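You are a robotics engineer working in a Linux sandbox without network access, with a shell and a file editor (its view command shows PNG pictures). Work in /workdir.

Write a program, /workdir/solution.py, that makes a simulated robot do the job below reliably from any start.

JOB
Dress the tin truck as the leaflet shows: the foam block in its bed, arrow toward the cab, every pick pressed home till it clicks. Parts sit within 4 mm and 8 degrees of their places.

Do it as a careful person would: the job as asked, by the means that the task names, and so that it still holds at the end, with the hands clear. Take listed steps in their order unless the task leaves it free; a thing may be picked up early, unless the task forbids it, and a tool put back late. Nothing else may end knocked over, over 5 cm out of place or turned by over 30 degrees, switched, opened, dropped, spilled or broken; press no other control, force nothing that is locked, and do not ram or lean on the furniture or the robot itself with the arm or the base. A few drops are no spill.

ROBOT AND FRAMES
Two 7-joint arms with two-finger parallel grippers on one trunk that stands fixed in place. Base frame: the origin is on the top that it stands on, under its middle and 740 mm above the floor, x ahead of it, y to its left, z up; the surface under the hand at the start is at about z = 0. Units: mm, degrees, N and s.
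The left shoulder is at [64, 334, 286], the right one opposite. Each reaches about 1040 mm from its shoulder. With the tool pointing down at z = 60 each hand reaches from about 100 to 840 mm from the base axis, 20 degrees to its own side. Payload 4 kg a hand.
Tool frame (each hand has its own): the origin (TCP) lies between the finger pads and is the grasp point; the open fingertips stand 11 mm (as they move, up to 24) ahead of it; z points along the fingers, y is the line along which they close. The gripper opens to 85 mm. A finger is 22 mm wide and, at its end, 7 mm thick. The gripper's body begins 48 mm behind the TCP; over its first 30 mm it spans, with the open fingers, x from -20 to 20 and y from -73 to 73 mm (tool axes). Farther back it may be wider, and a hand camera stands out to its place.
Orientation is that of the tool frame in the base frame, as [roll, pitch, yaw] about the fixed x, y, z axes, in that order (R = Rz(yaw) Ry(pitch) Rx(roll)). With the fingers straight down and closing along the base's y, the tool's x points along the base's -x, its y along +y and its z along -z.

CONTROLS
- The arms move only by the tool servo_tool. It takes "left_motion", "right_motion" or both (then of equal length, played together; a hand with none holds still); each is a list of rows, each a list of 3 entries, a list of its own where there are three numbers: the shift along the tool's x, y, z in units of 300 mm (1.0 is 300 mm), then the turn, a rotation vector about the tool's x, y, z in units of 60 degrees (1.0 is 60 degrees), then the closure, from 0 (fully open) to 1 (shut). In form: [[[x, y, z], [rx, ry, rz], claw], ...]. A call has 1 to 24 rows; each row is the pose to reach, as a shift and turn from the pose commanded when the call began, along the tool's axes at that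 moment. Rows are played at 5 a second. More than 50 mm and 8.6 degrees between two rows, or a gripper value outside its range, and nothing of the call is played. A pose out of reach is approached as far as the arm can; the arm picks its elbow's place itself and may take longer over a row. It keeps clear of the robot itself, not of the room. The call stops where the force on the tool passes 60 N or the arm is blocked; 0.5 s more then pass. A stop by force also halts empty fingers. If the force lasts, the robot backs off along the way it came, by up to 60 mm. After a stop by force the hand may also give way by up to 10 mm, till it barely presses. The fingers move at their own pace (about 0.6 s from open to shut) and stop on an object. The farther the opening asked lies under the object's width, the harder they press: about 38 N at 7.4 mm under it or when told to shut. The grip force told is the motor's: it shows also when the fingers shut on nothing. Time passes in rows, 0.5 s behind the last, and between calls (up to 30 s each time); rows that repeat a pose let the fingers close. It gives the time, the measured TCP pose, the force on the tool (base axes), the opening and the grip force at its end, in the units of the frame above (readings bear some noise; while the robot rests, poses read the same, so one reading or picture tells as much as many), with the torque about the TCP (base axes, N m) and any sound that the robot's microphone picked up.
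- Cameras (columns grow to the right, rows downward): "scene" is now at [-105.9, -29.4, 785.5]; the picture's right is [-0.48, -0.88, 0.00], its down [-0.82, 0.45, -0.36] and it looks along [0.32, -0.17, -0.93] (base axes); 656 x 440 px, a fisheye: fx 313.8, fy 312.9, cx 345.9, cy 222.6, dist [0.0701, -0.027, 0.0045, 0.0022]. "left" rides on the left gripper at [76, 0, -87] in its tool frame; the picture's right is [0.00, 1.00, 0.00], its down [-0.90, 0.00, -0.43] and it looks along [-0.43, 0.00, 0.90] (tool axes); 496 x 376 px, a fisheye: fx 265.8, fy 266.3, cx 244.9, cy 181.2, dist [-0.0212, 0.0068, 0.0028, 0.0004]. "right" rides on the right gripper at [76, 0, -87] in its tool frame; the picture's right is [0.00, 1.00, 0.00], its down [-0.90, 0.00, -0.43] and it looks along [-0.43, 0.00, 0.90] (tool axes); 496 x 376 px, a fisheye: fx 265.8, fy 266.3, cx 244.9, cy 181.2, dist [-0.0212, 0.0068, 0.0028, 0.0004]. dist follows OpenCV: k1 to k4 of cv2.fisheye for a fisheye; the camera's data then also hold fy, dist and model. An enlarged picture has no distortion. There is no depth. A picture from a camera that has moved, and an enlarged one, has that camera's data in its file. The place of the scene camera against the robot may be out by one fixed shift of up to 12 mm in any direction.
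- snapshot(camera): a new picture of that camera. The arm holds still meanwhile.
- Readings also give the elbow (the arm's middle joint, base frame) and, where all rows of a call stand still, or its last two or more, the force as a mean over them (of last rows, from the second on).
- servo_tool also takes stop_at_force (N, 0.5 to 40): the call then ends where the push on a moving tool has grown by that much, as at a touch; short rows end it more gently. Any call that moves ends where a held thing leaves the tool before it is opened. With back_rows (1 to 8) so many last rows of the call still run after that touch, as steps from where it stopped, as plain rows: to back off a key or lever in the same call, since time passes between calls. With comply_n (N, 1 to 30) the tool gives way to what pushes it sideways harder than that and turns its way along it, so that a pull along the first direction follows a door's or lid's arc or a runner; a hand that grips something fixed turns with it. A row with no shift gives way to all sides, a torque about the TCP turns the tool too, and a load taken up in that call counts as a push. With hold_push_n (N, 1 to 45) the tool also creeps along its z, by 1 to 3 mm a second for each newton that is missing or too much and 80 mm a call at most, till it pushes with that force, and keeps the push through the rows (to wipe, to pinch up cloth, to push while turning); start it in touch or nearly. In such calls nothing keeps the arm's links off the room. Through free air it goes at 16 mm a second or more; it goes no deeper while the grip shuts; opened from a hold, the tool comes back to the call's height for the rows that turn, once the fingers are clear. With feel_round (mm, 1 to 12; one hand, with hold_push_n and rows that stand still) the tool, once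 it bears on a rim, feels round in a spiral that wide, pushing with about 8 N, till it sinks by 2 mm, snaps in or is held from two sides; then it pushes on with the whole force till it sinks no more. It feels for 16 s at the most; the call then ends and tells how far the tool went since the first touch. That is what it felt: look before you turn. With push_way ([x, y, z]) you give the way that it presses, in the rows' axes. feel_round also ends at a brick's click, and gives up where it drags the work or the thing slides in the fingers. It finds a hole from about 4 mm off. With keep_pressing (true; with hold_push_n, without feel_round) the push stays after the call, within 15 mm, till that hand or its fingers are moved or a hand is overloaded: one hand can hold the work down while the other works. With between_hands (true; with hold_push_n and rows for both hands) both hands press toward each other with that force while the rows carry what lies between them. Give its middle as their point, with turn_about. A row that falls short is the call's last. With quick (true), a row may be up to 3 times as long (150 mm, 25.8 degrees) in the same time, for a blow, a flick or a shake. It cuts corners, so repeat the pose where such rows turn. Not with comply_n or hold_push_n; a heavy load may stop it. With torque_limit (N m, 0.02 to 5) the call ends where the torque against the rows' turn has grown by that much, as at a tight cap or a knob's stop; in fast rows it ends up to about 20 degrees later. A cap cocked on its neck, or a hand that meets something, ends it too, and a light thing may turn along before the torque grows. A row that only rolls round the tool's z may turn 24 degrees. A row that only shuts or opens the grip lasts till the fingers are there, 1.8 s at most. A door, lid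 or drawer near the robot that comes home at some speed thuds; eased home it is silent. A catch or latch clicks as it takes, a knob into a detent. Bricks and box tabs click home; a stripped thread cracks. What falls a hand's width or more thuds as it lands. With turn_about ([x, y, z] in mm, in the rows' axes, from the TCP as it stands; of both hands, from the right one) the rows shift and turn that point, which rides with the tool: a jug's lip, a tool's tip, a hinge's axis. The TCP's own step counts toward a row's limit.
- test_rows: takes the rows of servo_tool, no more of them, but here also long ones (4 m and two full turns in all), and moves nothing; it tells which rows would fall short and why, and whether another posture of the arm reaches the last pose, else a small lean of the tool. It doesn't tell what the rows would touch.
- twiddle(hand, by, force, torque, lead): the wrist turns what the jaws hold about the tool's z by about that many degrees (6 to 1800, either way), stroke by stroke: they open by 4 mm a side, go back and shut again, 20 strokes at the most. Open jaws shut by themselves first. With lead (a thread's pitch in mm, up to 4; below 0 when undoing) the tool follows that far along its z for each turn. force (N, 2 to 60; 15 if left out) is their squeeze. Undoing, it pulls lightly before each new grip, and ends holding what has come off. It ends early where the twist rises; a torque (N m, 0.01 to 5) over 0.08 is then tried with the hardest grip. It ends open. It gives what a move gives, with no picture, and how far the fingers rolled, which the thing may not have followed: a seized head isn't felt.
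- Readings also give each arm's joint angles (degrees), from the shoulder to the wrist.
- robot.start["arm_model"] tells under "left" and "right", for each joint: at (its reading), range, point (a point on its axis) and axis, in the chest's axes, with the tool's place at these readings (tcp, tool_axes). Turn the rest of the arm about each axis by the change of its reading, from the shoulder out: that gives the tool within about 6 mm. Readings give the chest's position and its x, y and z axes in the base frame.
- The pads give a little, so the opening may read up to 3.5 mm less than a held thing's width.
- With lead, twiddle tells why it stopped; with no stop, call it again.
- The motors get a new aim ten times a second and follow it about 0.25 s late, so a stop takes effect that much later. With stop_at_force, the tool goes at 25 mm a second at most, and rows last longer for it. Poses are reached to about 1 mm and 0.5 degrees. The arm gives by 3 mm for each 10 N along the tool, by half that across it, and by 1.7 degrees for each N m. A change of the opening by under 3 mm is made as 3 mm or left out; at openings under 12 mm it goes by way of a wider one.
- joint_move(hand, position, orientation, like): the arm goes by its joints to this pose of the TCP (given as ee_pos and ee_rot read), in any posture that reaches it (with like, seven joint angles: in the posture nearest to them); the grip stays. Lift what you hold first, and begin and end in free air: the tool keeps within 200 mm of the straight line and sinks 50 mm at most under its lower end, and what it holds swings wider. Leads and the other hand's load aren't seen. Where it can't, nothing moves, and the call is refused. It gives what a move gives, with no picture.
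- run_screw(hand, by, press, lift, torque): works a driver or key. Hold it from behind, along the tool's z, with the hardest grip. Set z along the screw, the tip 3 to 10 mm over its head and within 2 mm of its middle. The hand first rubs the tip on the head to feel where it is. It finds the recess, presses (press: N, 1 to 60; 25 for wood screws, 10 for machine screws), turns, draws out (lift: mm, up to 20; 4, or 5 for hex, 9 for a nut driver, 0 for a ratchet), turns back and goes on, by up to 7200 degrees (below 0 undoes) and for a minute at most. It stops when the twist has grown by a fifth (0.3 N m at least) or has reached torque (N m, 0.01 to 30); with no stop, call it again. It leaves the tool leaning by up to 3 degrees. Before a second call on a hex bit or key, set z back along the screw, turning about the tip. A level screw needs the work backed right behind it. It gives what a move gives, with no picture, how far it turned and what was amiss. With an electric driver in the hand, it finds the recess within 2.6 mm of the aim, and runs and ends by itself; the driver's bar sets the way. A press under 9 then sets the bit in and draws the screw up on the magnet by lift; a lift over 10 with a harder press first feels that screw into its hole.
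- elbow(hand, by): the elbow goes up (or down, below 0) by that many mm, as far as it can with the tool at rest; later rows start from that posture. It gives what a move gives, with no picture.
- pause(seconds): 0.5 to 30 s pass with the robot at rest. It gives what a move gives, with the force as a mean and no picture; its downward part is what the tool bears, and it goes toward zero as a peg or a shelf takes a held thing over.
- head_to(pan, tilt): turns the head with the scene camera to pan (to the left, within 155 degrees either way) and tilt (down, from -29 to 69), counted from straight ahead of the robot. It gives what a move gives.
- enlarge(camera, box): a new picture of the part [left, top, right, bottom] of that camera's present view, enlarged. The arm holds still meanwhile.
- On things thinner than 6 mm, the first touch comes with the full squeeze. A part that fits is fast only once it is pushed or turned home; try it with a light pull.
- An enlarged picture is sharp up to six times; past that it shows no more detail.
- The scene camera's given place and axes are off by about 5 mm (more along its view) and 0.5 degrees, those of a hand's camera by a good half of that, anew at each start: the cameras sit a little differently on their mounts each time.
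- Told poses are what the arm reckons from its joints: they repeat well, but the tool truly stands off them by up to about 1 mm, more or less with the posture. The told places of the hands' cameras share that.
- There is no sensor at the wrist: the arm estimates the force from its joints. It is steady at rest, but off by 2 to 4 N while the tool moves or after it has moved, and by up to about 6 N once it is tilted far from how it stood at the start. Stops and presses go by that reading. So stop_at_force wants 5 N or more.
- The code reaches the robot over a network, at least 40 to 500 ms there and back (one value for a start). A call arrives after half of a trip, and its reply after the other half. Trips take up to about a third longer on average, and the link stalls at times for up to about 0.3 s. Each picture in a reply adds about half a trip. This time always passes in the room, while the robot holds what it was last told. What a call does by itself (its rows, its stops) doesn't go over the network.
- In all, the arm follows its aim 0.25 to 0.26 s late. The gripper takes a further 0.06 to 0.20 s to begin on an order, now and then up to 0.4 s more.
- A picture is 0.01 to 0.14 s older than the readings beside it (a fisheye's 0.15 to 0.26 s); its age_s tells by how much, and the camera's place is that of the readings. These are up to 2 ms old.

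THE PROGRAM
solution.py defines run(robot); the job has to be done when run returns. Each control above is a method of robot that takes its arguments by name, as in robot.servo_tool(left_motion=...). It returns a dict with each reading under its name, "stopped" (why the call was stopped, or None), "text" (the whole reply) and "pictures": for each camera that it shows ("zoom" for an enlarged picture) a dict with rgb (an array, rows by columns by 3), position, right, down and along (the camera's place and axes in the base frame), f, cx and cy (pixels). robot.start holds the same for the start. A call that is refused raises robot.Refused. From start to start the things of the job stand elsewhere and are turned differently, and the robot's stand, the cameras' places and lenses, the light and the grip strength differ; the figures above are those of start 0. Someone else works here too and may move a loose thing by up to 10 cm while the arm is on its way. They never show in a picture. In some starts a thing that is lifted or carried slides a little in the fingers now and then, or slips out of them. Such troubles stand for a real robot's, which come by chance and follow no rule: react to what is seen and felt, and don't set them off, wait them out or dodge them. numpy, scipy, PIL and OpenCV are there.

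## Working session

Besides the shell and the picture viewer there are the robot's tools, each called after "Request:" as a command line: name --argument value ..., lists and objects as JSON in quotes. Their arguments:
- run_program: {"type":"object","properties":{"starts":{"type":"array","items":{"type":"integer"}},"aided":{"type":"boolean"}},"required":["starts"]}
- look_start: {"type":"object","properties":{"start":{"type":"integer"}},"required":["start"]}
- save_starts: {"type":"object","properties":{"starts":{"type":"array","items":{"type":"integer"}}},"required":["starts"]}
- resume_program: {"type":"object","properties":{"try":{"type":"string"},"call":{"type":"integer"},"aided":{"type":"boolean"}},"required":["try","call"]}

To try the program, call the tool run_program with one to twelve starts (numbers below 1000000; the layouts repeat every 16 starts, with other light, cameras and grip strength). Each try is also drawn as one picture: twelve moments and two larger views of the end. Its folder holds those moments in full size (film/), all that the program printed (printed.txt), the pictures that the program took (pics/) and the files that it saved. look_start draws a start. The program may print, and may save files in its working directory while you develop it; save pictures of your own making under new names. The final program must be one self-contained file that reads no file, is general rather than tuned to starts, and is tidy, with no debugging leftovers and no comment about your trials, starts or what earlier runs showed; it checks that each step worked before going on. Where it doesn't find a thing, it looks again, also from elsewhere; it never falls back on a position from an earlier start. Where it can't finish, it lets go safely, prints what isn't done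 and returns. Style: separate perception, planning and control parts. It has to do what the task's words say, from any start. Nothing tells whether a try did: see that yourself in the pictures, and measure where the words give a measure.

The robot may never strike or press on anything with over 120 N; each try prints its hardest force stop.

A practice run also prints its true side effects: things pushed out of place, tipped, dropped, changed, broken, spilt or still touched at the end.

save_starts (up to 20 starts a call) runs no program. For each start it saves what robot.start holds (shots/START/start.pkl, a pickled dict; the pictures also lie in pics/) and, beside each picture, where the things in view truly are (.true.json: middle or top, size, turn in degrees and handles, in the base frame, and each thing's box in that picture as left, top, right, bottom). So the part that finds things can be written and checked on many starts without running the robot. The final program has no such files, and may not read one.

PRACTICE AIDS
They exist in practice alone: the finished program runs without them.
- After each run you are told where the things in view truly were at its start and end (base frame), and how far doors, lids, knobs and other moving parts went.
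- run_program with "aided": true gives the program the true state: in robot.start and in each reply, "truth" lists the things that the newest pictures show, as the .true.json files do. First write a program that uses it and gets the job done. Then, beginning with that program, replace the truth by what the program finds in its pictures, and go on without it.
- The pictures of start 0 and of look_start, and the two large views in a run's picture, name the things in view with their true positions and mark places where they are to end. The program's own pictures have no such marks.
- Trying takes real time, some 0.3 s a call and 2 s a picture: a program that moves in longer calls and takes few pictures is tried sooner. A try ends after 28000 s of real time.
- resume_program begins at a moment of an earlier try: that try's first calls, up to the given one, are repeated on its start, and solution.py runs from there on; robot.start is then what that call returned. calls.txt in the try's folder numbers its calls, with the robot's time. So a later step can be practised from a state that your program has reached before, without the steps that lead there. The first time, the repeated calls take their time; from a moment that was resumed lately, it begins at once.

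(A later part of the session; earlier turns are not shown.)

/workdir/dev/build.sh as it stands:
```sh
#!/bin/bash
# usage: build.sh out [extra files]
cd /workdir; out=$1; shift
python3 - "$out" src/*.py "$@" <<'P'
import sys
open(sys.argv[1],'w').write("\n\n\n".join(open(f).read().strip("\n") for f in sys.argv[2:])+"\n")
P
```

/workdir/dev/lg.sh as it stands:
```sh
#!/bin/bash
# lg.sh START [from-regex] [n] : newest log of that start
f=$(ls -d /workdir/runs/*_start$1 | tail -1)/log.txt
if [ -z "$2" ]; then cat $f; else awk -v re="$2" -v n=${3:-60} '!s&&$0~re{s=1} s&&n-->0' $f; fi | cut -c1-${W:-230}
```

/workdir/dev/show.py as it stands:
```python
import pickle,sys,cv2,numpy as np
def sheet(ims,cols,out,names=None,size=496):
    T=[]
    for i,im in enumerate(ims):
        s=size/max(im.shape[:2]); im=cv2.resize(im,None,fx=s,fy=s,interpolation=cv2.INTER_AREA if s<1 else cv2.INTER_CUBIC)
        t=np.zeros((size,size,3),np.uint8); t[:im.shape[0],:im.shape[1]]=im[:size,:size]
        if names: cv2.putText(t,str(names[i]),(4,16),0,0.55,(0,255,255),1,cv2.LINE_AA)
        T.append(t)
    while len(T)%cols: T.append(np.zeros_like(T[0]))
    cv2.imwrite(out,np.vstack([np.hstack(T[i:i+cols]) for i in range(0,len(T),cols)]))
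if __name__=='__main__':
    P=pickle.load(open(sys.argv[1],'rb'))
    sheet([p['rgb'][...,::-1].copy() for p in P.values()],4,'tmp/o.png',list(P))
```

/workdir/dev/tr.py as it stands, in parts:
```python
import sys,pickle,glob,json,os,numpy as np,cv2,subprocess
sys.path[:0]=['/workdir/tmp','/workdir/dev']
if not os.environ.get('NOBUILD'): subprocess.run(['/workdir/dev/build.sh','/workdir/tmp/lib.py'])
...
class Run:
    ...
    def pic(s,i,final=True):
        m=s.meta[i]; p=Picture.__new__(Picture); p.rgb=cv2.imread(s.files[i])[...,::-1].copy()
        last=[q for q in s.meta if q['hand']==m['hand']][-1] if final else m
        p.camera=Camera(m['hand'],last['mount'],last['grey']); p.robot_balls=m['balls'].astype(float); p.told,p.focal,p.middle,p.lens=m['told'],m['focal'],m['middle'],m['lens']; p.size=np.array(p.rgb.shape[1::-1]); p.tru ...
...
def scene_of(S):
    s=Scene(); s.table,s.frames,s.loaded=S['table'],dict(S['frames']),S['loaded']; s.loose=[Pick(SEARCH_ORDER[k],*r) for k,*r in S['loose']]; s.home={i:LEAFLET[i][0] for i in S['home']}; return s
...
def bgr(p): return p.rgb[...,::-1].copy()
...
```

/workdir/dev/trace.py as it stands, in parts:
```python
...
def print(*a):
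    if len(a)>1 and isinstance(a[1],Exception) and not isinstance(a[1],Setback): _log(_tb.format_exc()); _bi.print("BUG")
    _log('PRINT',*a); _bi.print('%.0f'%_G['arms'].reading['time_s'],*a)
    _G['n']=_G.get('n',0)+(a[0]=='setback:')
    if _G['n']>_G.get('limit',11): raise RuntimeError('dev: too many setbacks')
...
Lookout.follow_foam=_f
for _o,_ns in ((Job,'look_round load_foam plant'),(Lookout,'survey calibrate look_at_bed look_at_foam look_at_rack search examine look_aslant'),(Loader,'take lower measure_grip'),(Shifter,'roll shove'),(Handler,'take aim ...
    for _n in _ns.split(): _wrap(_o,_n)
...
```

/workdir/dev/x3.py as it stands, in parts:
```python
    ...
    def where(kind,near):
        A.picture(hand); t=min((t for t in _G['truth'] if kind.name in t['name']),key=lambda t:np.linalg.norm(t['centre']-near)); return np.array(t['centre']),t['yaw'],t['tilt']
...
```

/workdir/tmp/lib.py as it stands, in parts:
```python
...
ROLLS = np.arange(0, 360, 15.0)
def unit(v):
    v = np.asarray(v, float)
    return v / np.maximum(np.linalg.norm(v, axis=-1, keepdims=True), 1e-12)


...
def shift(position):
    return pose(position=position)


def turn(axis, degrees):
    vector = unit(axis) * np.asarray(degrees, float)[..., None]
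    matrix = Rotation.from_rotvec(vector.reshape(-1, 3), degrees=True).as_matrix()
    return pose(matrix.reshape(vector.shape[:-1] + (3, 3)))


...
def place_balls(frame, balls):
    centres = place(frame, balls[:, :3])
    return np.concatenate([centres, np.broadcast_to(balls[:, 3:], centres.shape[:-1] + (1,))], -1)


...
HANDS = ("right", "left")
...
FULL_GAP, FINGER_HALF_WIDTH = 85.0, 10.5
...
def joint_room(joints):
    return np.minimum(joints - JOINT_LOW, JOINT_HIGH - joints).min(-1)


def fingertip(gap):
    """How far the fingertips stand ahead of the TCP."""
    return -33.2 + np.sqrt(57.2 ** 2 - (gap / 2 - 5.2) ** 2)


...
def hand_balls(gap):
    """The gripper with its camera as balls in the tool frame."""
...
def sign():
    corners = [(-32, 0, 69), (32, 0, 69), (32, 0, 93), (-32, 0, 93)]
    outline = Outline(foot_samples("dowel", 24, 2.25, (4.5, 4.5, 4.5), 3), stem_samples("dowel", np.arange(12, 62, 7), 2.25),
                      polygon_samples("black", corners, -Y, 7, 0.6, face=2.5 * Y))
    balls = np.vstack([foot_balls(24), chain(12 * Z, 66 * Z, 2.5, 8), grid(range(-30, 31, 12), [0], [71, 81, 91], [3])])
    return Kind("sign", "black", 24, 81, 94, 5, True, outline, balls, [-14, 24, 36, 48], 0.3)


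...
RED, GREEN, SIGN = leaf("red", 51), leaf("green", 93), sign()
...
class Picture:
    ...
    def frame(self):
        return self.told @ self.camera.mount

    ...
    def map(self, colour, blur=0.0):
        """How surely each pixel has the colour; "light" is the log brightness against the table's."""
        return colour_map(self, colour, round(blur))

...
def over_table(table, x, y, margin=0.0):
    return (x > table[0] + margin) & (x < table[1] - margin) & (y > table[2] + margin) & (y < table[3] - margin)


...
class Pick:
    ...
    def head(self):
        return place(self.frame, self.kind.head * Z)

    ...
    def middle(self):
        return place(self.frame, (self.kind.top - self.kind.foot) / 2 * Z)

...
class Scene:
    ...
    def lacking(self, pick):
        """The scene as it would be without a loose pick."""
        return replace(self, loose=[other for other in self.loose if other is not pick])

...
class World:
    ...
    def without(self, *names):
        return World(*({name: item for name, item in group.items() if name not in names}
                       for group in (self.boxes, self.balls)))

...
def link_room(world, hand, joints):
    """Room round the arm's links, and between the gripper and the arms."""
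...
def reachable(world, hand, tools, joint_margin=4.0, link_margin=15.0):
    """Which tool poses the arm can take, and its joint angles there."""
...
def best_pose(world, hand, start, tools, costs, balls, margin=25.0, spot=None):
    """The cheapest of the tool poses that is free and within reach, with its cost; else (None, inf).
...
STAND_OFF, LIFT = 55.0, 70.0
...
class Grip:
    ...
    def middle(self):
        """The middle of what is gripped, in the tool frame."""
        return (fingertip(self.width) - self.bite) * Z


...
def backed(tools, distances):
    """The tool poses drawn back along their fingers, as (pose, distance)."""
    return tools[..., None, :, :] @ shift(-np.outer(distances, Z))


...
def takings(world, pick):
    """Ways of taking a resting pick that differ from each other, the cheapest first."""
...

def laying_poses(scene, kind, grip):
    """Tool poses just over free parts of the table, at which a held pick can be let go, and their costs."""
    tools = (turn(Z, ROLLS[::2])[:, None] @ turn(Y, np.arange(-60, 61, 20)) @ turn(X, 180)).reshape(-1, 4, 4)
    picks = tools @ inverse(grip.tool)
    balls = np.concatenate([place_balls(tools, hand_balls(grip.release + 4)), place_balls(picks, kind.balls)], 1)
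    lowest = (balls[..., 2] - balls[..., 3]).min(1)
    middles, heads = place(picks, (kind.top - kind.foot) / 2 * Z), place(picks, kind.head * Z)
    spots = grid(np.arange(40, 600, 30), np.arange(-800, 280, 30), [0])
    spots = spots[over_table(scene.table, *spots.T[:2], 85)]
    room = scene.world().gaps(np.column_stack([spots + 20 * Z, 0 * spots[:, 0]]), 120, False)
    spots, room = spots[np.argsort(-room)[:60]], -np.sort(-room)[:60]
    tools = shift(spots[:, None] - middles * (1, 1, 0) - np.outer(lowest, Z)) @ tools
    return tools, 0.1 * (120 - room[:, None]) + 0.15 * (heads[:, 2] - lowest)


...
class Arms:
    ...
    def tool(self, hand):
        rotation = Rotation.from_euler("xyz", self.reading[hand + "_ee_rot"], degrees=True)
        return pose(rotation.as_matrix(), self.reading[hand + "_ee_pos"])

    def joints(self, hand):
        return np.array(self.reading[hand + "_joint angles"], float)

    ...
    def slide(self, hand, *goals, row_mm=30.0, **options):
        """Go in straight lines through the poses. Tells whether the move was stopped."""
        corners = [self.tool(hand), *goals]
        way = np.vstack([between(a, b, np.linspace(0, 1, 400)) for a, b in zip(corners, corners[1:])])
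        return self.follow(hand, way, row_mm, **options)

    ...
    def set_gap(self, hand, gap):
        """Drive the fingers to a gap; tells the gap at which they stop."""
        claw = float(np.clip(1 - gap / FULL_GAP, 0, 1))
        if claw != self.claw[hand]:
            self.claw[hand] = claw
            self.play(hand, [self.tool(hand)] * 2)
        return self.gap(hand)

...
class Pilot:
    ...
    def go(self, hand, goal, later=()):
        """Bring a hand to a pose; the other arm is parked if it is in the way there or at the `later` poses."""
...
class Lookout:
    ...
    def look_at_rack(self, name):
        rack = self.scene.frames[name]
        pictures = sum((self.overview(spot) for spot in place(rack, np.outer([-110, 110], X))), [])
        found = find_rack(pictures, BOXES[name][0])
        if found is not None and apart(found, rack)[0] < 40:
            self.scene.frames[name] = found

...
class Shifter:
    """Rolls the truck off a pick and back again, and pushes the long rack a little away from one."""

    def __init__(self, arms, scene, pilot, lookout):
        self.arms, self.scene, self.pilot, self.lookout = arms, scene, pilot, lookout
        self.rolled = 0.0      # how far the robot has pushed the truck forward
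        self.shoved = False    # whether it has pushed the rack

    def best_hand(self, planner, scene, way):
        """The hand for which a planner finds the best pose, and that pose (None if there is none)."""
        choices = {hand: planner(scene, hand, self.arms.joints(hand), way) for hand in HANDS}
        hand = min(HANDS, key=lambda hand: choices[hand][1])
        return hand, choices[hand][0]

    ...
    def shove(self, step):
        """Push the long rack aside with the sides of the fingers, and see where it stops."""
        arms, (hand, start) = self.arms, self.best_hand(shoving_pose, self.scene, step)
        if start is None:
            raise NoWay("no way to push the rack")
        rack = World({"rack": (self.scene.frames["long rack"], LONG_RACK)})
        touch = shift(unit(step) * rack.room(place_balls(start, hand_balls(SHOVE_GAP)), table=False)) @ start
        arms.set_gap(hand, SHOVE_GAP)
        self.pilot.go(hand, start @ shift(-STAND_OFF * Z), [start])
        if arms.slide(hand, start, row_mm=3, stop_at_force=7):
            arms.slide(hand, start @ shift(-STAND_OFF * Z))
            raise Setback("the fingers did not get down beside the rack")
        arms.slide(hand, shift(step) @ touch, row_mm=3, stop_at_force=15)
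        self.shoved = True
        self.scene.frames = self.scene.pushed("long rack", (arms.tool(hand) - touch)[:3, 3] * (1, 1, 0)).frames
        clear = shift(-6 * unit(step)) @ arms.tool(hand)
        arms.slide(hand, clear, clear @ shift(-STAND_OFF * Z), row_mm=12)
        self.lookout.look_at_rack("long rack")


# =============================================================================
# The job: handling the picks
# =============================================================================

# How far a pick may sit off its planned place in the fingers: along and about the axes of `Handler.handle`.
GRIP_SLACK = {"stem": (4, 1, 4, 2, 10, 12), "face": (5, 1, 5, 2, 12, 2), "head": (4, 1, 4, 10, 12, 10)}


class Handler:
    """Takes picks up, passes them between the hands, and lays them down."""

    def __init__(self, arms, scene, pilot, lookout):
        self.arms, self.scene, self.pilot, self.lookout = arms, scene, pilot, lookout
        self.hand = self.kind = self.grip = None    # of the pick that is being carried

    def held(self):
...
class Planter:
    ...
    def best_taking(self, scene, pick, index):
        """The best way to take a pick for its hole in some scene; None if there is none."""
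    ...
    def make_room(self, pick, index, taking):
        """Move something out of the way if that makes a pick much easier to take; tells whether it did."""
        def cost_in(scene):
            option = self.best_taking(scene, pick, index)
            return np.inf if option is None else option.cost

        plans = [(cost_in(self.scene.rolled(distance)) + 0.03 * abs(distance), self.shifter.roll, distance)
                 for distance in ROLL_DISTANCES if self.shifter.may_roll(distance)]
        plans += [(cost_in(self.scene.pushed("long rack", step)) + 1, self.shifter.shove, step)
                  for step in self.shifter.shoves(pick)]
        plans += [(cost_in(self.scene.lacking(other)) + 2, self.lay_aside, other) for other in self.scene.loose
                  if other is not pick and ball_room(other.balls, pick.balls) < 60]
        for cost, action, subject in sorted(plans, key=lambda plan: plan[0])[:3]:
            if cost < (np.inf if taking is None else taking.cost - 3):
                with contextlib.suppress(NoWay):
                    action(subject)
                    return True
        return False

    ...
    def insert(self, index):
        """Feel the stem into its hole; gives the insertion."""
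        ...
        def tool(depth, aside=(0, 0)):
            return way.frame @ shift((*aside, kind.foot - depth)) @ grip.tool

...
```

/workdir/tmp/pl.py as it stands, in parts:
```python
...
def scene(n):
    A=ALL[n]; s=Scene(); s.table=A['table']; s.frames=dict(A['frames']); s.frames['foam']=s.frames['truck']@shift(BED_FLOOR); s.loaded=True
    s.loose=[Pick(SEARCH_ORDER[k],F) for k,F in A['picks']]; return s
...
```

```bash
cd /workdir; cat > tmp/e.py <<'EOF'
import sys
sys.path.insert(0,'/workdir/dev'); from ed import *
sub('56','''def laying_poses(''','''def drag_steps(scene, pick):
    """The steps by which a flat pick on the table can be drawn out head first; those into the freest space first."""
    if not pick.kind.flat or pick.head[2] > 12:
        return []
    sides = turn(Z, np.array([0, -30, 30, -60, 60]))[:, :3, :3] @ unit(pick.frame[:3, 2] * (1, 1, 0))
    steps = np.vstack([60 * sides, 100 * sides])
    ways = place_balls(shift(np.linspace(0 * steps, steps, 11, axis=1)), pick.balls)
    room = scene.lacking(pick).world().room(ways, 30, table=False)
    good = (room.min(1) > min(room[0, 0], 2) - 2) & over_table(scene.table, *(pick.head + steps).T[:2], 50)
    return [steps[k] for k in np.argsort(-room[:, -1], kind="stable") if good[k]]


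def dragging_pose(scene, hand, start, pick, step):
    """The tool pose at which shut fingers rest on a flat pick to drag it by a step, with its cost; else (None, inf)."""
    world, balls, leans = scene.lacking(pick).world(), hand_balls(0), np.array([-45, -30, -15, 15, 30, 45])
    corners = np.outer(np.sign(leans), FINGER_HALF_WIDTH * X) + fingertip(0) * Z
    spots = pick.head * (1, 1, 0) + np.outer([0, 0.2], pick.frame[:3, 2] * (pick.kind.top - pick.kind.head) * (2, 2, 0))
    tools = (shift(spots + pick.kind.girth * Z)[:, None, None] @ turn(Z, ROLLS)[:, None] @ turn(Y, leans)
             @ turn(X, 180) @ shift(-corners))
    ways = np.concatenate([backed(tools, [STAND_OFF, 25]), shift(np.outer([0, 0.5, 1], step)) @ tools[..., None, :, :]], -3)
    room = world.room(place_balls(ways, balls), 15, table=False).min(-1)
    good = reachable(world, hand, ways)[0].all(-1) & (room > 3)
    return best_pose(world, hand, start, tools, np.where(good, 0.03 * np.abs(leans) - 0.4 * room, np.inf), balls, 2)


def laying_poses(''')
sub('73','''    """Rolls the truck off a pick and back again, and pushes the long rack a little away from one."""''',
'''    """Frees a pick: rolls the truck off it and back again, pushes the long rack a little away, or drags it out."""''')
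sub('73','''    def best_hand(self, planner, scene, way):''','''    def best_hand(self, planner, scene, *task):''')
sub('73','''self.arms.joints(hand), way) for hand''','''self.arms.joints(hand), *task) for hand''')
sub('73','''        self.lookout.look_at_rack("long rack")
''','''        self.lookout.look_at_rack("long rack")

    def drags(self, pick):
        """The best steps by which a hand can drag a pick."""
        return [step for step in drag_steps(self.scene, pick)[:5]
                if self.best_hand(dragging_pose, self.scene, pick, step)[1] is not None][:2]

    def drag(self, pick, step):
        """Draw a flat pick over the table under the fingertips."""
        arms, (hand, touch) = self.arms, self.best_hand(dragging_pose, self.scene, pick, step)
        arms.set_gap(hand, 0)
        self.pilot.go(hand, touch @ shift(-STAND_OFF * Z), [touch, shift(step) @ touch])
        if not arms.slide(hand, touch @ shift(-8 * Z), row_mm=8, stop_at_force=10):
            arms.slide(hand, shift(-3 * Z) @ touch, row_mm=1, stop_at_force=9)
            arms.slide(hand, shift(step - Z) @ arms.tool(hand), row_mm=4, stop_at_force=15)
            pick.frame = shift((arms.tool(hand) - touch)[:3, 3] * (1, 1, 0)) @ pick.frame
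        arms.slide(hand, arms.tool(hand) @ shift(-STAND_OFF * Z), row_mm=12)
''')
sub('76','''        """Move something out of the way if that makes a pick much easier to take; tells whether it did."""
        def cost_in(scene):
            option = self.best_taking(scene, pick, index)
''','''        """Move something if that makes a pick much easier to take; tells whether it did."""
        def cost_in(scene, step=0 * Z):
            option = self.best_taking(scene.lacking(pick), replace(pick, frame=shift(step) @ pick.frame), index)
''')
sub('76','''        plans += [(cost_in(self.scene.lacking(other))''','''        plans += [(cost_in(self.scene, step) + 2, functools.partial(self.shifter.drag, pick), step)
                  for step in self.shifter.drags(pick)]
        plans += [(cost_in(self.scene.lacking(other))''')
EOF
python tmp/e.py; sed -i "s/(Shifter,'roll shove')/(Shifter,'roll shove drag')/" dev/trace.py; export OMP_NUM_THREADS=1; cat > tmp/a.py <<'EOF'
from tr import *
import time
R=Run(73,'028'); S=[S for S in R.states if S['at']=='fetch' and S['call']==671][0]; sc=scene_of(S)
p=[q for q in sc.loose if q.kind is GREEN and q.middle[0]>200][0]
t=time.time()
for st in drag_steps(sc,p):
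    out=[dragging_pose(sc,h,S['joints'][h],p,st) for h in HANDS]
    w=sc.lacking(p).world(); o=takings(w,replace(p,frame=shift(st)@p.frame))
    print(st,[(None if T is None else (T[:3,3],T[:3,2]*100),round(float(c),1)) for T,c in out],o and o[0].cost,round(time.time()-t))
EOF
PYTHONPATH=$PYTHONPATH:dev python tmp/a.py;  W=170 dev/lg.sh 65 "plant |!!|examine|search|find|regrip|hand_over|put_down|= ins" 2000 | awk '$1>1350' | head -70
```

```text
[-99.6   9.3   0. ] [(None, inf), (None, inf)] 0.8676228677981477 4
[-59.7   5.6   0. ] [(None, inf), (None, inf)] 0.6337815907284011 7
[-57.9 -81.6   0. ] [(None, inf), (None, inf)] 1.705056247268198 11
[-54.5 -25.    0. ] [(None, inf), (None, inf)] 3.4290727417185827 15
[-34.7 -48.9   0. ] [(None, inf), (None, inf)] 16.834024572782585 18
[-90.9 -41.7   0. ] [(None, inf), (None, inf)] 0.9135872734879709 22
[ -5.6 -59.7   0. ] [(None, inf), (None, inf)] [] 27
1352.3 #625 p124     . r [ 237.6 -620.9  112.4] F [-1.2  1.5  0.9] gap 22.0 0.0  
1369.3 #630 p124   aim_again right <green leaf [ 143. -634.    6.] ax[  3 100  -2] s0.84 sp0.6 err[-0.5  2.  -0.1] dt0(t91) dyaw-0> <stem z-20 lean-90 bite6.0 op22> ()
1369.3 #631 p125   = aim_again [[ 142.5 -719.1   25.6] z[-11  -2 -99] x[  3 100  -2]] 
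1371.9 #632 p125     . r [ 145.3 -718.4   50.4] F [1.5 3.2 0.9] gap 22.0 0.1  
1374.2 #633 p125     . r [ 142.7 -719.1   25.6] F [-2.   2.2  3.5] gap 22.0 0.1  
1375.8 #634 p125     . r [ 142.7 -719.1   25.6] F [-2.1  2.   3.1] gap 5.2 34.9  
1379.9 #635 p125     . r [ 142.7 -718.9   95.8] F [ 0.7  2.6 -0.1] gap 4.8 35.7  
1379.9 #635 p125  hand_over <face z136 lean-0 bite9.0 op24>
1381.6 #636 p125     . l [ 283.8 -197.9  317.9] F [ 0.  -2.4  0.6] gap 24.4 0.0  
1381.6 #636 p125   park left
1397.9 #642 p125   measure
1397.9 #644 p127    inhand <green leaf [ 335. -184.  308.] ax[-9 93 36] s0.73 sp2.3 err[ 0.1  1.1 -0.6] dt-0(t69) dyaw1> [-0.7  0.2 -0.6] [ 0.   0.  -1.4]
1397.9 #644 p127    inhand <green leaf [ 335. -185.  308.] ax[-9 93 36] s0.73 sp2.3 err[ 0.1  0.5 -1.4] dt-0(t69) dyaw1> [-1.5  0.2 -1.5] [ 0.   0.2 -0.1]
1397.9 #644 p127    inhand <green leaf [ 335. -184.  309.] ax[-9 93 36] s0.73 sp2.2 err[0.1 1.5 0.1] dt-0(t69) dyaw1> [-0.2  0.2 -0. ] [-0.   0.  -0.8]
1397.9 #644 p127    inhand <green leaf [ 335. -185.  306.] ax[-9 93 36] s0.73 sp2.4 err[ 0.1 -0.2 -2.6] dt-0(t69) dyaw2> [-2.1  0.3 -2.5] [ 0.  -0.   1.1]
1397.9 #644 p127    inhand <green leaf [ 334. -171.  314.] ax[-8 93 36] s0.47 sp2.6 err[-1.  14.1  5.3] dt-0(t69) dyaw1> [-0.   0.1 13.7] [-0.   0.1 -1.8]
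1415.5 #650 p127     . l [324.2 -80.9 347.4] F [-1.6  0.5  0.4] gap 24.4 0.1  
1417.7 #651 p127     . l [ 328.6 -104.4  339.9] F [-1.  -0.8  0.1] gap 24.4 0.0  
1420.1 #652 p127     . l [ 329.1 -104.3  339.1] F [-0.9 -2.5  0.4] gap 8.0 38.7  
1423.0 #653 p127     . r [ 345.7 -269.5  301. ] F [-1.   2.6 -0.3] gap 18.0 0.1  
1425.1 #654 p127  show 10
1425.1 #654 p127   park right
1442.0 #660 p128   follow_foam True [ 0.4 -0.  -0. ] -0.0 [ 243.6 -281.5   46.7]
1442.0 #660 p128   truth [('bare tin ', [245.0, -150.0, 124.0], 90.0, 0), ('floral fo', [243.0, -282.0, 102.0], 90.0, 0)]
1442.0 #660 p128  = show True 
1442.0 #660 p128  measure
1442.0 #662 p130   inhand <green leaf [ 325. -100.  327.] ax[  8   1 100] s0.62 sp1.4 err[-1.   0.4  1.1] dt1(t4) dyaw-0> [0.5 2.2 2. ] [4.3 0.1 0.2]
1442.0 #662 p130   inhand <green leaf [325. -99. 327.] ax[  8   1 100] s0.62 sp1.4 err[-1.   0.5  0.6] dt1(t4) dyaw-0> [0.6 2.2 1.5] [4.3 0.1 0.1]
1442.0 #662 p130   inhand <green leaf [ 325. -100.  328.] ax[  8   1 100] s0.61 sp1.4 err[-0.9  0.2  1.7] dt1(t4) dyaw-0> [0.3 2.2 2.6] [4.3 0.1 0.2]
1442.0 #662 p130   inhand <green leaf [325. -99. 326.] ax[  8   1 100] s0.63 sp1.5 err[-1.1  0.6 -0.2] dt1(t4) dyaw-0> [0.6 2.4 0.7] [4.3 0.  0.1]
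1442.0 #662 p130   inhand <green leaf [ 325. -100.  328.] ax[  8   1 100] s0.60 sp1.4 err[-0.9  0.1  2.2] dt1(t4) dyaw-0> [0.2 2.2 3.1] [4.3 0.1 0.2]
1442.0 #662 p130  insert 10
1442.0 #662 p130  !! insert the grip does not suit the hole
1442.0 #662 p130 !! plant the grip does not suit the hole
1442.0 #662 p130 PRINT setback: the grip does not suit the hole
1442.0 #662 p130 plant 10
1442.0 #662 p130  hand_over <stem z74 lean-90 bite10.0 op22>
1445.8 #663 p130     . r [ 343.7 -231.1  336.7] F [ 2.  -1.9  2.1] gap 22.0 0.0  
1455.8 #667 p130   measure
1455.8 #669 p132    inhand <green leaf [320. 100. 275.] ax[16 17 97] s0.57 sp1.1 err[0.  0.9 0.8] dt0(t13) dyaw0> [-0.8  0.2  1.3] [0.1 0.4 0. ]
1455.8 #669 p132    inhand <green leaf [320. 100. 274.] ax[16 17 97] s0.57 sp1.1 err[0.  0.8 0.5] dt0(t13) dyaw0> [-0.8  0.2  1. ] [0.1 0.3 0. ]
1455.8 #669 p132    inhand <green leaf [320. 100. 275.] ax[16 17 97] s0.57 sp1.1 err[0.  0.9 1. ] dt0(t13) dyaw0> [-0.9  0.2  1.6] [0.1 0.4 0. ]
1455.8 #669 p132    inhand <green leaf [320. 100. 274.] ax[16 17 97] s0.57 sp1.2 err[0.  0.8 0.2] dt0(t13) dyaw0> [-0.8  0.1  0.8] [0.2 0.3 0. ]
1455.8 #669 p132    inhand <green leaf [320. 100. 275.] ax[16 17 97] s0.57 sp1.1 err[0.1 0.9 1.3] dt0(t13) dyaw0> [-0.9  0.2  1.9] [0.1 0.4 0. ]
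1455.8 #669 p132    inhand <green leaf [320. 100. 275.] ax[16 17 97] s0.57 sp1.1 err[0.  0.9 0.8] dt0(t13) dyaw0> [-0.8  0.2  1.3] [0.1 0.4 0. ]
1455.8 #669 p132    inhand <green leaf [320. 100. 274.] ax[16 17 97] s0.57 sp1.1 err[0.  0.8 0.5] dt0(t13) dyaw0> [-0.8  0.2  1. ] [0.1 0.3 0. ]
1455.8 #669 p132    inhand <green leaf [320. 100. 275.] ax[16 17 97] s0.57 sp1.1 err[0.  0.9 1. ] dt0(t13) dyaw0> [-0.9  0.2  1.6] [0.1 0.4 0. ]
1455.8 #669 p132    inhand <green leaf [320. 100. 274.] ax[16 17 97] s0.57 sp1.2 err[0.  0.8 0.2] dt0(t13) dyaw0> [-0.8  0.1  0.8] [0.2 0.3 0. ]
1455.8 #669 p132    inhand <green leaf [320. 100. 275.] ax[16 17 97] s0.57 sp1.1 err[0.1 0.9 1.3] dt0(t13) dyaw0> [-0.9  0.2  1.9] [0.1 0.4 0. ]
1464.2 #672 p132     . r [344.4  70.5 284.6] F [ 3.1 -1.1  2. ] gap 22.0 0.0  
1466.5 #673 p132     . r [330.9  90.5 283.9] F [ 4.  -2.5  2.6] gap 22.0 0.1  
1468.1 #674 p132     . r [330.9  90.2 283.9] F [ 2.8 -2.8  3.4] gap 4.0 34.0  
1469.7 #675 p132     . l [332.4 114.3 357. ] F [ 1.3 -3.   2. ] gap 18.4 0.0  
1471.8 #676 p132  hand_over <face z136 lean-0 bite9.0 op24>
1473.3 #677 p132     . l [338.8 128.8 420. ] F [-0.7 -1.  -0.2] gap 24.4 0.1  
1473.3 #677 p132   park left
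1484.3 #682 p132   measure
1484.3 #684 p134    inhand <green leaf [322. 101. 273.] ax[16 17 97] s0.69 sp1.2 err[-0.1  0.7 -0. ] dt0(t13) dyaw2> [-0.1  0.7 -0.7] [-0.5 -0.1  2. ]
1484.3 #684 p134    inhand <green leaf [322. 101. 273.] ax[16 17 97] s0.69 sp1.2 err[-0.2  0.8 -0.5] dt0(t13) dyaw2> [-0.2  0.6 -1.1] [-0.5 -0.1  2. ]
1484.3 #684 p134    inhand <green leaf [322. 101. 274.] ax[16 17 97] s0.68 sp1.2 err[0.1 0.6 0.6] dt0(t13) dyaw2> [ 0.2  0.6 -0.1] [-0.5 -0.1  2.2]
1484.3 #684 p134    inhand <green leaf [322. 101. 272.] ax[16 17 97] s0.69 sp1.2 err[-0.4  0.8 -0.8] dt0(t13) dyaw2> [-0.3  0.5 -1.4] [-0.4 -0.1  2. ]
1484.3 #684 p134    inhand <green leaf [322. 101. 274.] ax[16 17 97] s0.67 sp1.2 err[0.2 0.5 1.1] dt0(t13) dyaw4> [0.3 0.6 0.4] [-0.5 -0.2  3.6]
1490.4 #686 p134   joint_move left [ 58.   3.   9.  70.   2. 100.  -3.] [50.  3.  0. 70.  3. 99. -3.] None None
1497.0 #689 p134     . l [339.3 119.4 380.5] F [-0.1 -1.2  2.7] gap 24.4 0.0  
1499.3 #690 p134     . l [335.  115.7 356.7] F [ 0.5 -0.8  2.9] gap 24.4 0.1  
1500.9 #691 p134     . l [335.5 114.1 357.2] F [ 0.3 -3.9  0.5] gap 8.0 38.8  
1502.4 #692 p134     . r [328.3  88.3 284.7] F [2.3 1.2 1.5] gap 18.0 0.0  
1504.4 #693 p134  show 10
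1504.4 #693 p134   park right
1546.7 #703 p135   follow_foam True [ 0.   0.1 -0. ] -0.0 [ 243.6 -281.3   46.7]
```

```bash
cd /workdir; export OMP_NUM_THREADS=1; cat > tmp/a.py <<'EOF'
from tr import *
import time
R=Run(73,'028'); S=[S for S in R.states if S['at']=='fetch' and S['call']==671][0]; scene=scene_of(S)
pick=[q for q in scene.loose if q.kind is GREEN and q.middle[0]>200][0]
print(pick.head, scene.frames['truck'][:3,3])
for step in drag_steps(scene,pick)[:4]:
  for hand in HANDS:
    world, balls, leans = scene.lacking(pick).world(), hand_balls(0), np.array([-45, -30, -15, 15, 30, 45])
    corners = np.outer(np.sign(leans), FINGER_HALF_WIDTH * X) + fingertip(0) * Z
    spots = pick.head * (1, 1, 0) + np.outer([0, 0.2], pick.frame[:3, 2] * (pick.kind.top - pick.kind.head) * (2, 2, 0))
    tools = (shift(spots + pick.kind.girth * Z)[:, None, None] @ turn(Z, ROLLS)[:, None] @ turn(Y, leans)
             @ turn(X, 180) @ shift(-corners))
    ways = np.concatenate([backed(tools, [STAND_OFF, 25]), shift(np.outer([0, 0.5, 1], step)) @ tools[..., None, :, :]], -3)
    room = world.room(place_balls(ways, balls), 15, table=False).min(-1)
    g,j=reachable(world, hand, ways)
    free=room>3
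    print(step,hand,free.sum(),g.all(-1).sum(),(free&g.all(-1)).sum(),(free[...,None]&g).sum((0,1,2)), 'jr',np.sort(joint_room(j).min(-1)[free])[-3:], 'lr',np.sort(link_room(world,hand,j[free]).min(-1))[-3:], room[g.all(-1)].max() if g.all(-1).any() else None)
    if hand=='left':
        k=np.argsort(-np.minimum(link_room(world,hand,j[free]).min(-1),joint_room(j).min(-1)[free]))[:3]; print(j[free][k,2], tools[free][k,:3,2]*100)
EOF
PYTHONPATH=$PYTHONPATH:dev python tmp/a.py;  W=170 dev/lg.sh 65 . 2000 | awk '$1>1580' | grep -v "inhand\| \. " | cut -c1-150 | head -60
```

```text
[ 219.4 -209.9    4.7] [ 345.1 -123.     0. ]
[-99.6   9.3   0. ] right 0 4 0 [0 0 0 0 0] jr [] lr [] -15.780417
[-99.6   9.3   0. ] left 0 36 0 [0 0 0 0 0] jr [] lr [] -6.980031
[] []
[-59.7   5.6   0. ] right 0 6 0 [0 0 0 0 0] jr [] lr [] -12.081987
[-59.7   5.6   0. ] left 0 55 0 [0 0 0 0 0] jr [] lr [] -6.736604
[] []
[-57.9 -81.6   0. ] right 0 0 0 [0 0 0 0 0] jr [] lr [] None
[-57.9 -81.6   0. ] left 0 21 0 [0 0 0 0 0] jr [] lr [] -7.2399487
[] []
[-54.5 -25.    0. ] right 0 3 0 [0 0 0 0 0] jr [] lr [] -17.801647
[-54.5 -25.    0. ] left 0 45 0 [0 0 0 0 0] jr [] lr [] -5.3937263
[] []
1580.1 #721 p137 plant 11
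1580.1 #721 p137  examine <sign [ 196. -551.   68.] ax[  1  -1 100] s0.70 sp2.0 err[-169.6  -23.7   64.1] dt-90(t91) dyaw-62>
1594.2 #728 p139   = find () 
1594.2 #728 p139  !! examine the sign is not where it was seen
1594.2 #728 p139  look_at_foam
1600.2 #730 p139   joint_move right [   7.   -0.   -6.   89.    6.   98. -149.] [  14.   -1.    1.   90.    6.   98. -149.] None None
1602.3 #732 p140  = look_at_foam () 
1602.3 #732 p140  search (sign)
1608.1 #736 p142   = find () 
1612.8 #739 p144   = find () 
1618.6 #742 p146   = find () 
1625.4 #743 p146   joint_move right [ -12.   -2.   -9.   86.   11.   98. -102.] [  -1.   -2.    1.   87.   11.   98. -103.] None None
1628.8 #746 p148   = find () 
1634.4 #749 p150   = find () 
1640.2 #752 p152   = find () 
1651.8 #758 p154   = find () 
1658.3 #761 p156   = find () 
1663.8 #764 p158   = find () 
1675.2 #768 p160   = find () 
1681.3 #771 p162   = find () 
1681.3 #771 p162   look_aslant [ 234.3 -549.8   90. ] [-1. -0.  0.]
1687.9 #773 p163   = look_aslant  
1687.9 #773 p163   = find () 
1687.9 #773 p163   look_aslant [ 234.3 -549.8   90. ] [0.7 0.7 0. ]
1694.2 #775 p164   = look_aslant  
1694.2 #775 p164   = find () 
1694.2 #775 p164   look_aslant [ 244.3 -369.7   20. ] [-0. -1.  0.]
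1698.6 #777 p165   = look_aslant  
1698.6 #777 p165   = find () 
1698.6 #777 p165   look_aslant [245.3  64.3  20. ] [0. 1. 0.]
1698.6 #777 p165    park right
1707.0 #778 p165    park right
1725.9 #782 p166   = look_aslant  cpu14
1725.9 #782 p166   = find () 
1725.9 #782 p166   look_aslant [ 408.9 -208.3   80. ] [-0.7 -0.7  0. ]
1731.7 #784 p167   = look_aslant  
1731.7 #784 p167   = find () 
1731.7 #784 p167   look_aslant [409.1  11.7  80. ] [-0.7  0.7  0. ]
1737.6 #787 p168   = look_aslant  
1737.6 #787 p168   = find () 
1737.6 #787 p168   look_aslant [ 334.5 -262.9   20. ] [ 1. -0.  0.]
1744.2 #790 p169   = look_aslant  
1744.2 #790 p169   = find () 
1744.2 #790 p169   look_aslant [335.1 -42.9  20. ] [ 1. -0.  0.]
1747.8 #792 p170   = look_aslant  
1747.8 #792 p170   = find () 
1747.8 #792 p170   look_aslant [ 154.5 -262.5   20. ] [-1.  0.  0.]
1758.6 #797 p171   = look_aslant  
1758.6 #797 p171   = find () 
1758.6 #797 p171   look_aslant [155.1 -42.5  20. ] [-1.  0.  0.]
1763.6 #800 p172   = look_aslant  
1763.6 #800 p172   = find () 
1763.6 #800 p172 !! plant the sign is not where it was seen
1763.6 #800 p172 PRINT setback: the sign is not where it was seen
1763.6 #800 p172 plant 11
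1763.6 #800 p172  search (sign)
1769.5 #804 p174   = find () 
1774.2 #807 p176   = find () 
1780.9 #811 p178   = find () 
1792.2 #815 p180   = find () 
```

```bash
cd /workdir; export OMP_NUM_THREADS=1; cat > tmp/a.py <<'EOF'
from tr import *
R=Run(65,'028'); last=None
for i,m in enumerate(R.meta):
    t=[(list(map(int,t['centre'])),t['yaw'],t['tilt']) for t in m['truth'] if 'sign' in t['name']]
    if t and t!=last: print(i,m['call'],t); last=t
sheet([bgr(R.pic(i)) for i in (138,139,141,142,143,144,150,152)],4,'tmp/a.png',size=400)
R=Run(73,'028'); S=[S for S in R.states if S['at']=='fetch' and S['call']==671][0]; scene=scene_of(S)
pick=[q for q in scene.loose if q.kind is GREEN and q.middle[0]>200][0]
step=drag_steps(scene,pick)[1]
world, balls, leans = scene.lacking(pick).world(), hand_balls(0), np.array([-45, -30, -15, 15, 30, 45])
corners = np.outer(np.sign(leans), FINGER_HALF_WIDTH * X) + fingertip(0) * Z
spots = pick.head * (1, 1, 0) + np.outer([0, 0.2], pick.frame[:3, 2] * (pick.kind.top - pick.kind.head) * (2, 2, 0))
tools = (shift(spots + pick.kind.girth * Z)[:, None, None] @ turn(Z, ROLLS)[:, None] @ turn(Y, leans) @ turn(X, 180) @ shift(-corners))
ways = np.concatenate([backed(tools, [STAND_OFF, 25]), shift(np.outer([0, 0.5, 1], step)) @ tools[..., None, :, :]], -3)
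names=list(world.boxes)+list(world.balls)
for n in names:
    r=world.without(*[m for m in names if m!=n]).room(place_balls(ways, balls), 15, table=False).min(-1)
    if (r<3).any(): print(n,(r>3).sum(),r.size)
print([(p.kind.name,p.middle) for p in scene.loose])
EOF
PYTHONPATH=$PYTHONPATH:dev python tmp/a.py;  W=170 dev/lg.sh 65 "find \(<|examine|take |PRINT" 2000 | awk '$1>1770' | cut -c1-190 | head
```

```text
0 4 [([197, -550, 69], 90.0, 0)]
118 584 [([366, -527, 4], -28.0, 91)]
272 1019 [([343, -152, 293], 30.0, 38)]
274 1035 [([367, -222, 288], -88.0, 1)]
truck 96 288
foam 171 288
right column 231 288
home 0 269 288
home 1 218 288
home 2 272 288
home 3 173 288
home 4 269 288
home 5 249 288
home 6 242 288
home 7 276 288
home 8 253 288
loose 1 122 288
[('sign', array([ 312.5, -504.9,   69.1])), ('green leaf', array([ 100.3, -140.5,   55.6])), ('green leaf', array([ 253. , -162.6,    5.8]))]awk: warning: escape sequence `\(' treated as plain `('
awk: cmd. line:1: (FILENAME=/workdir/runs/028_start65/log.txt FNR=1) fatal: invalid regexp: unbalanced (: /find (<|examine|take |PRINT/
```

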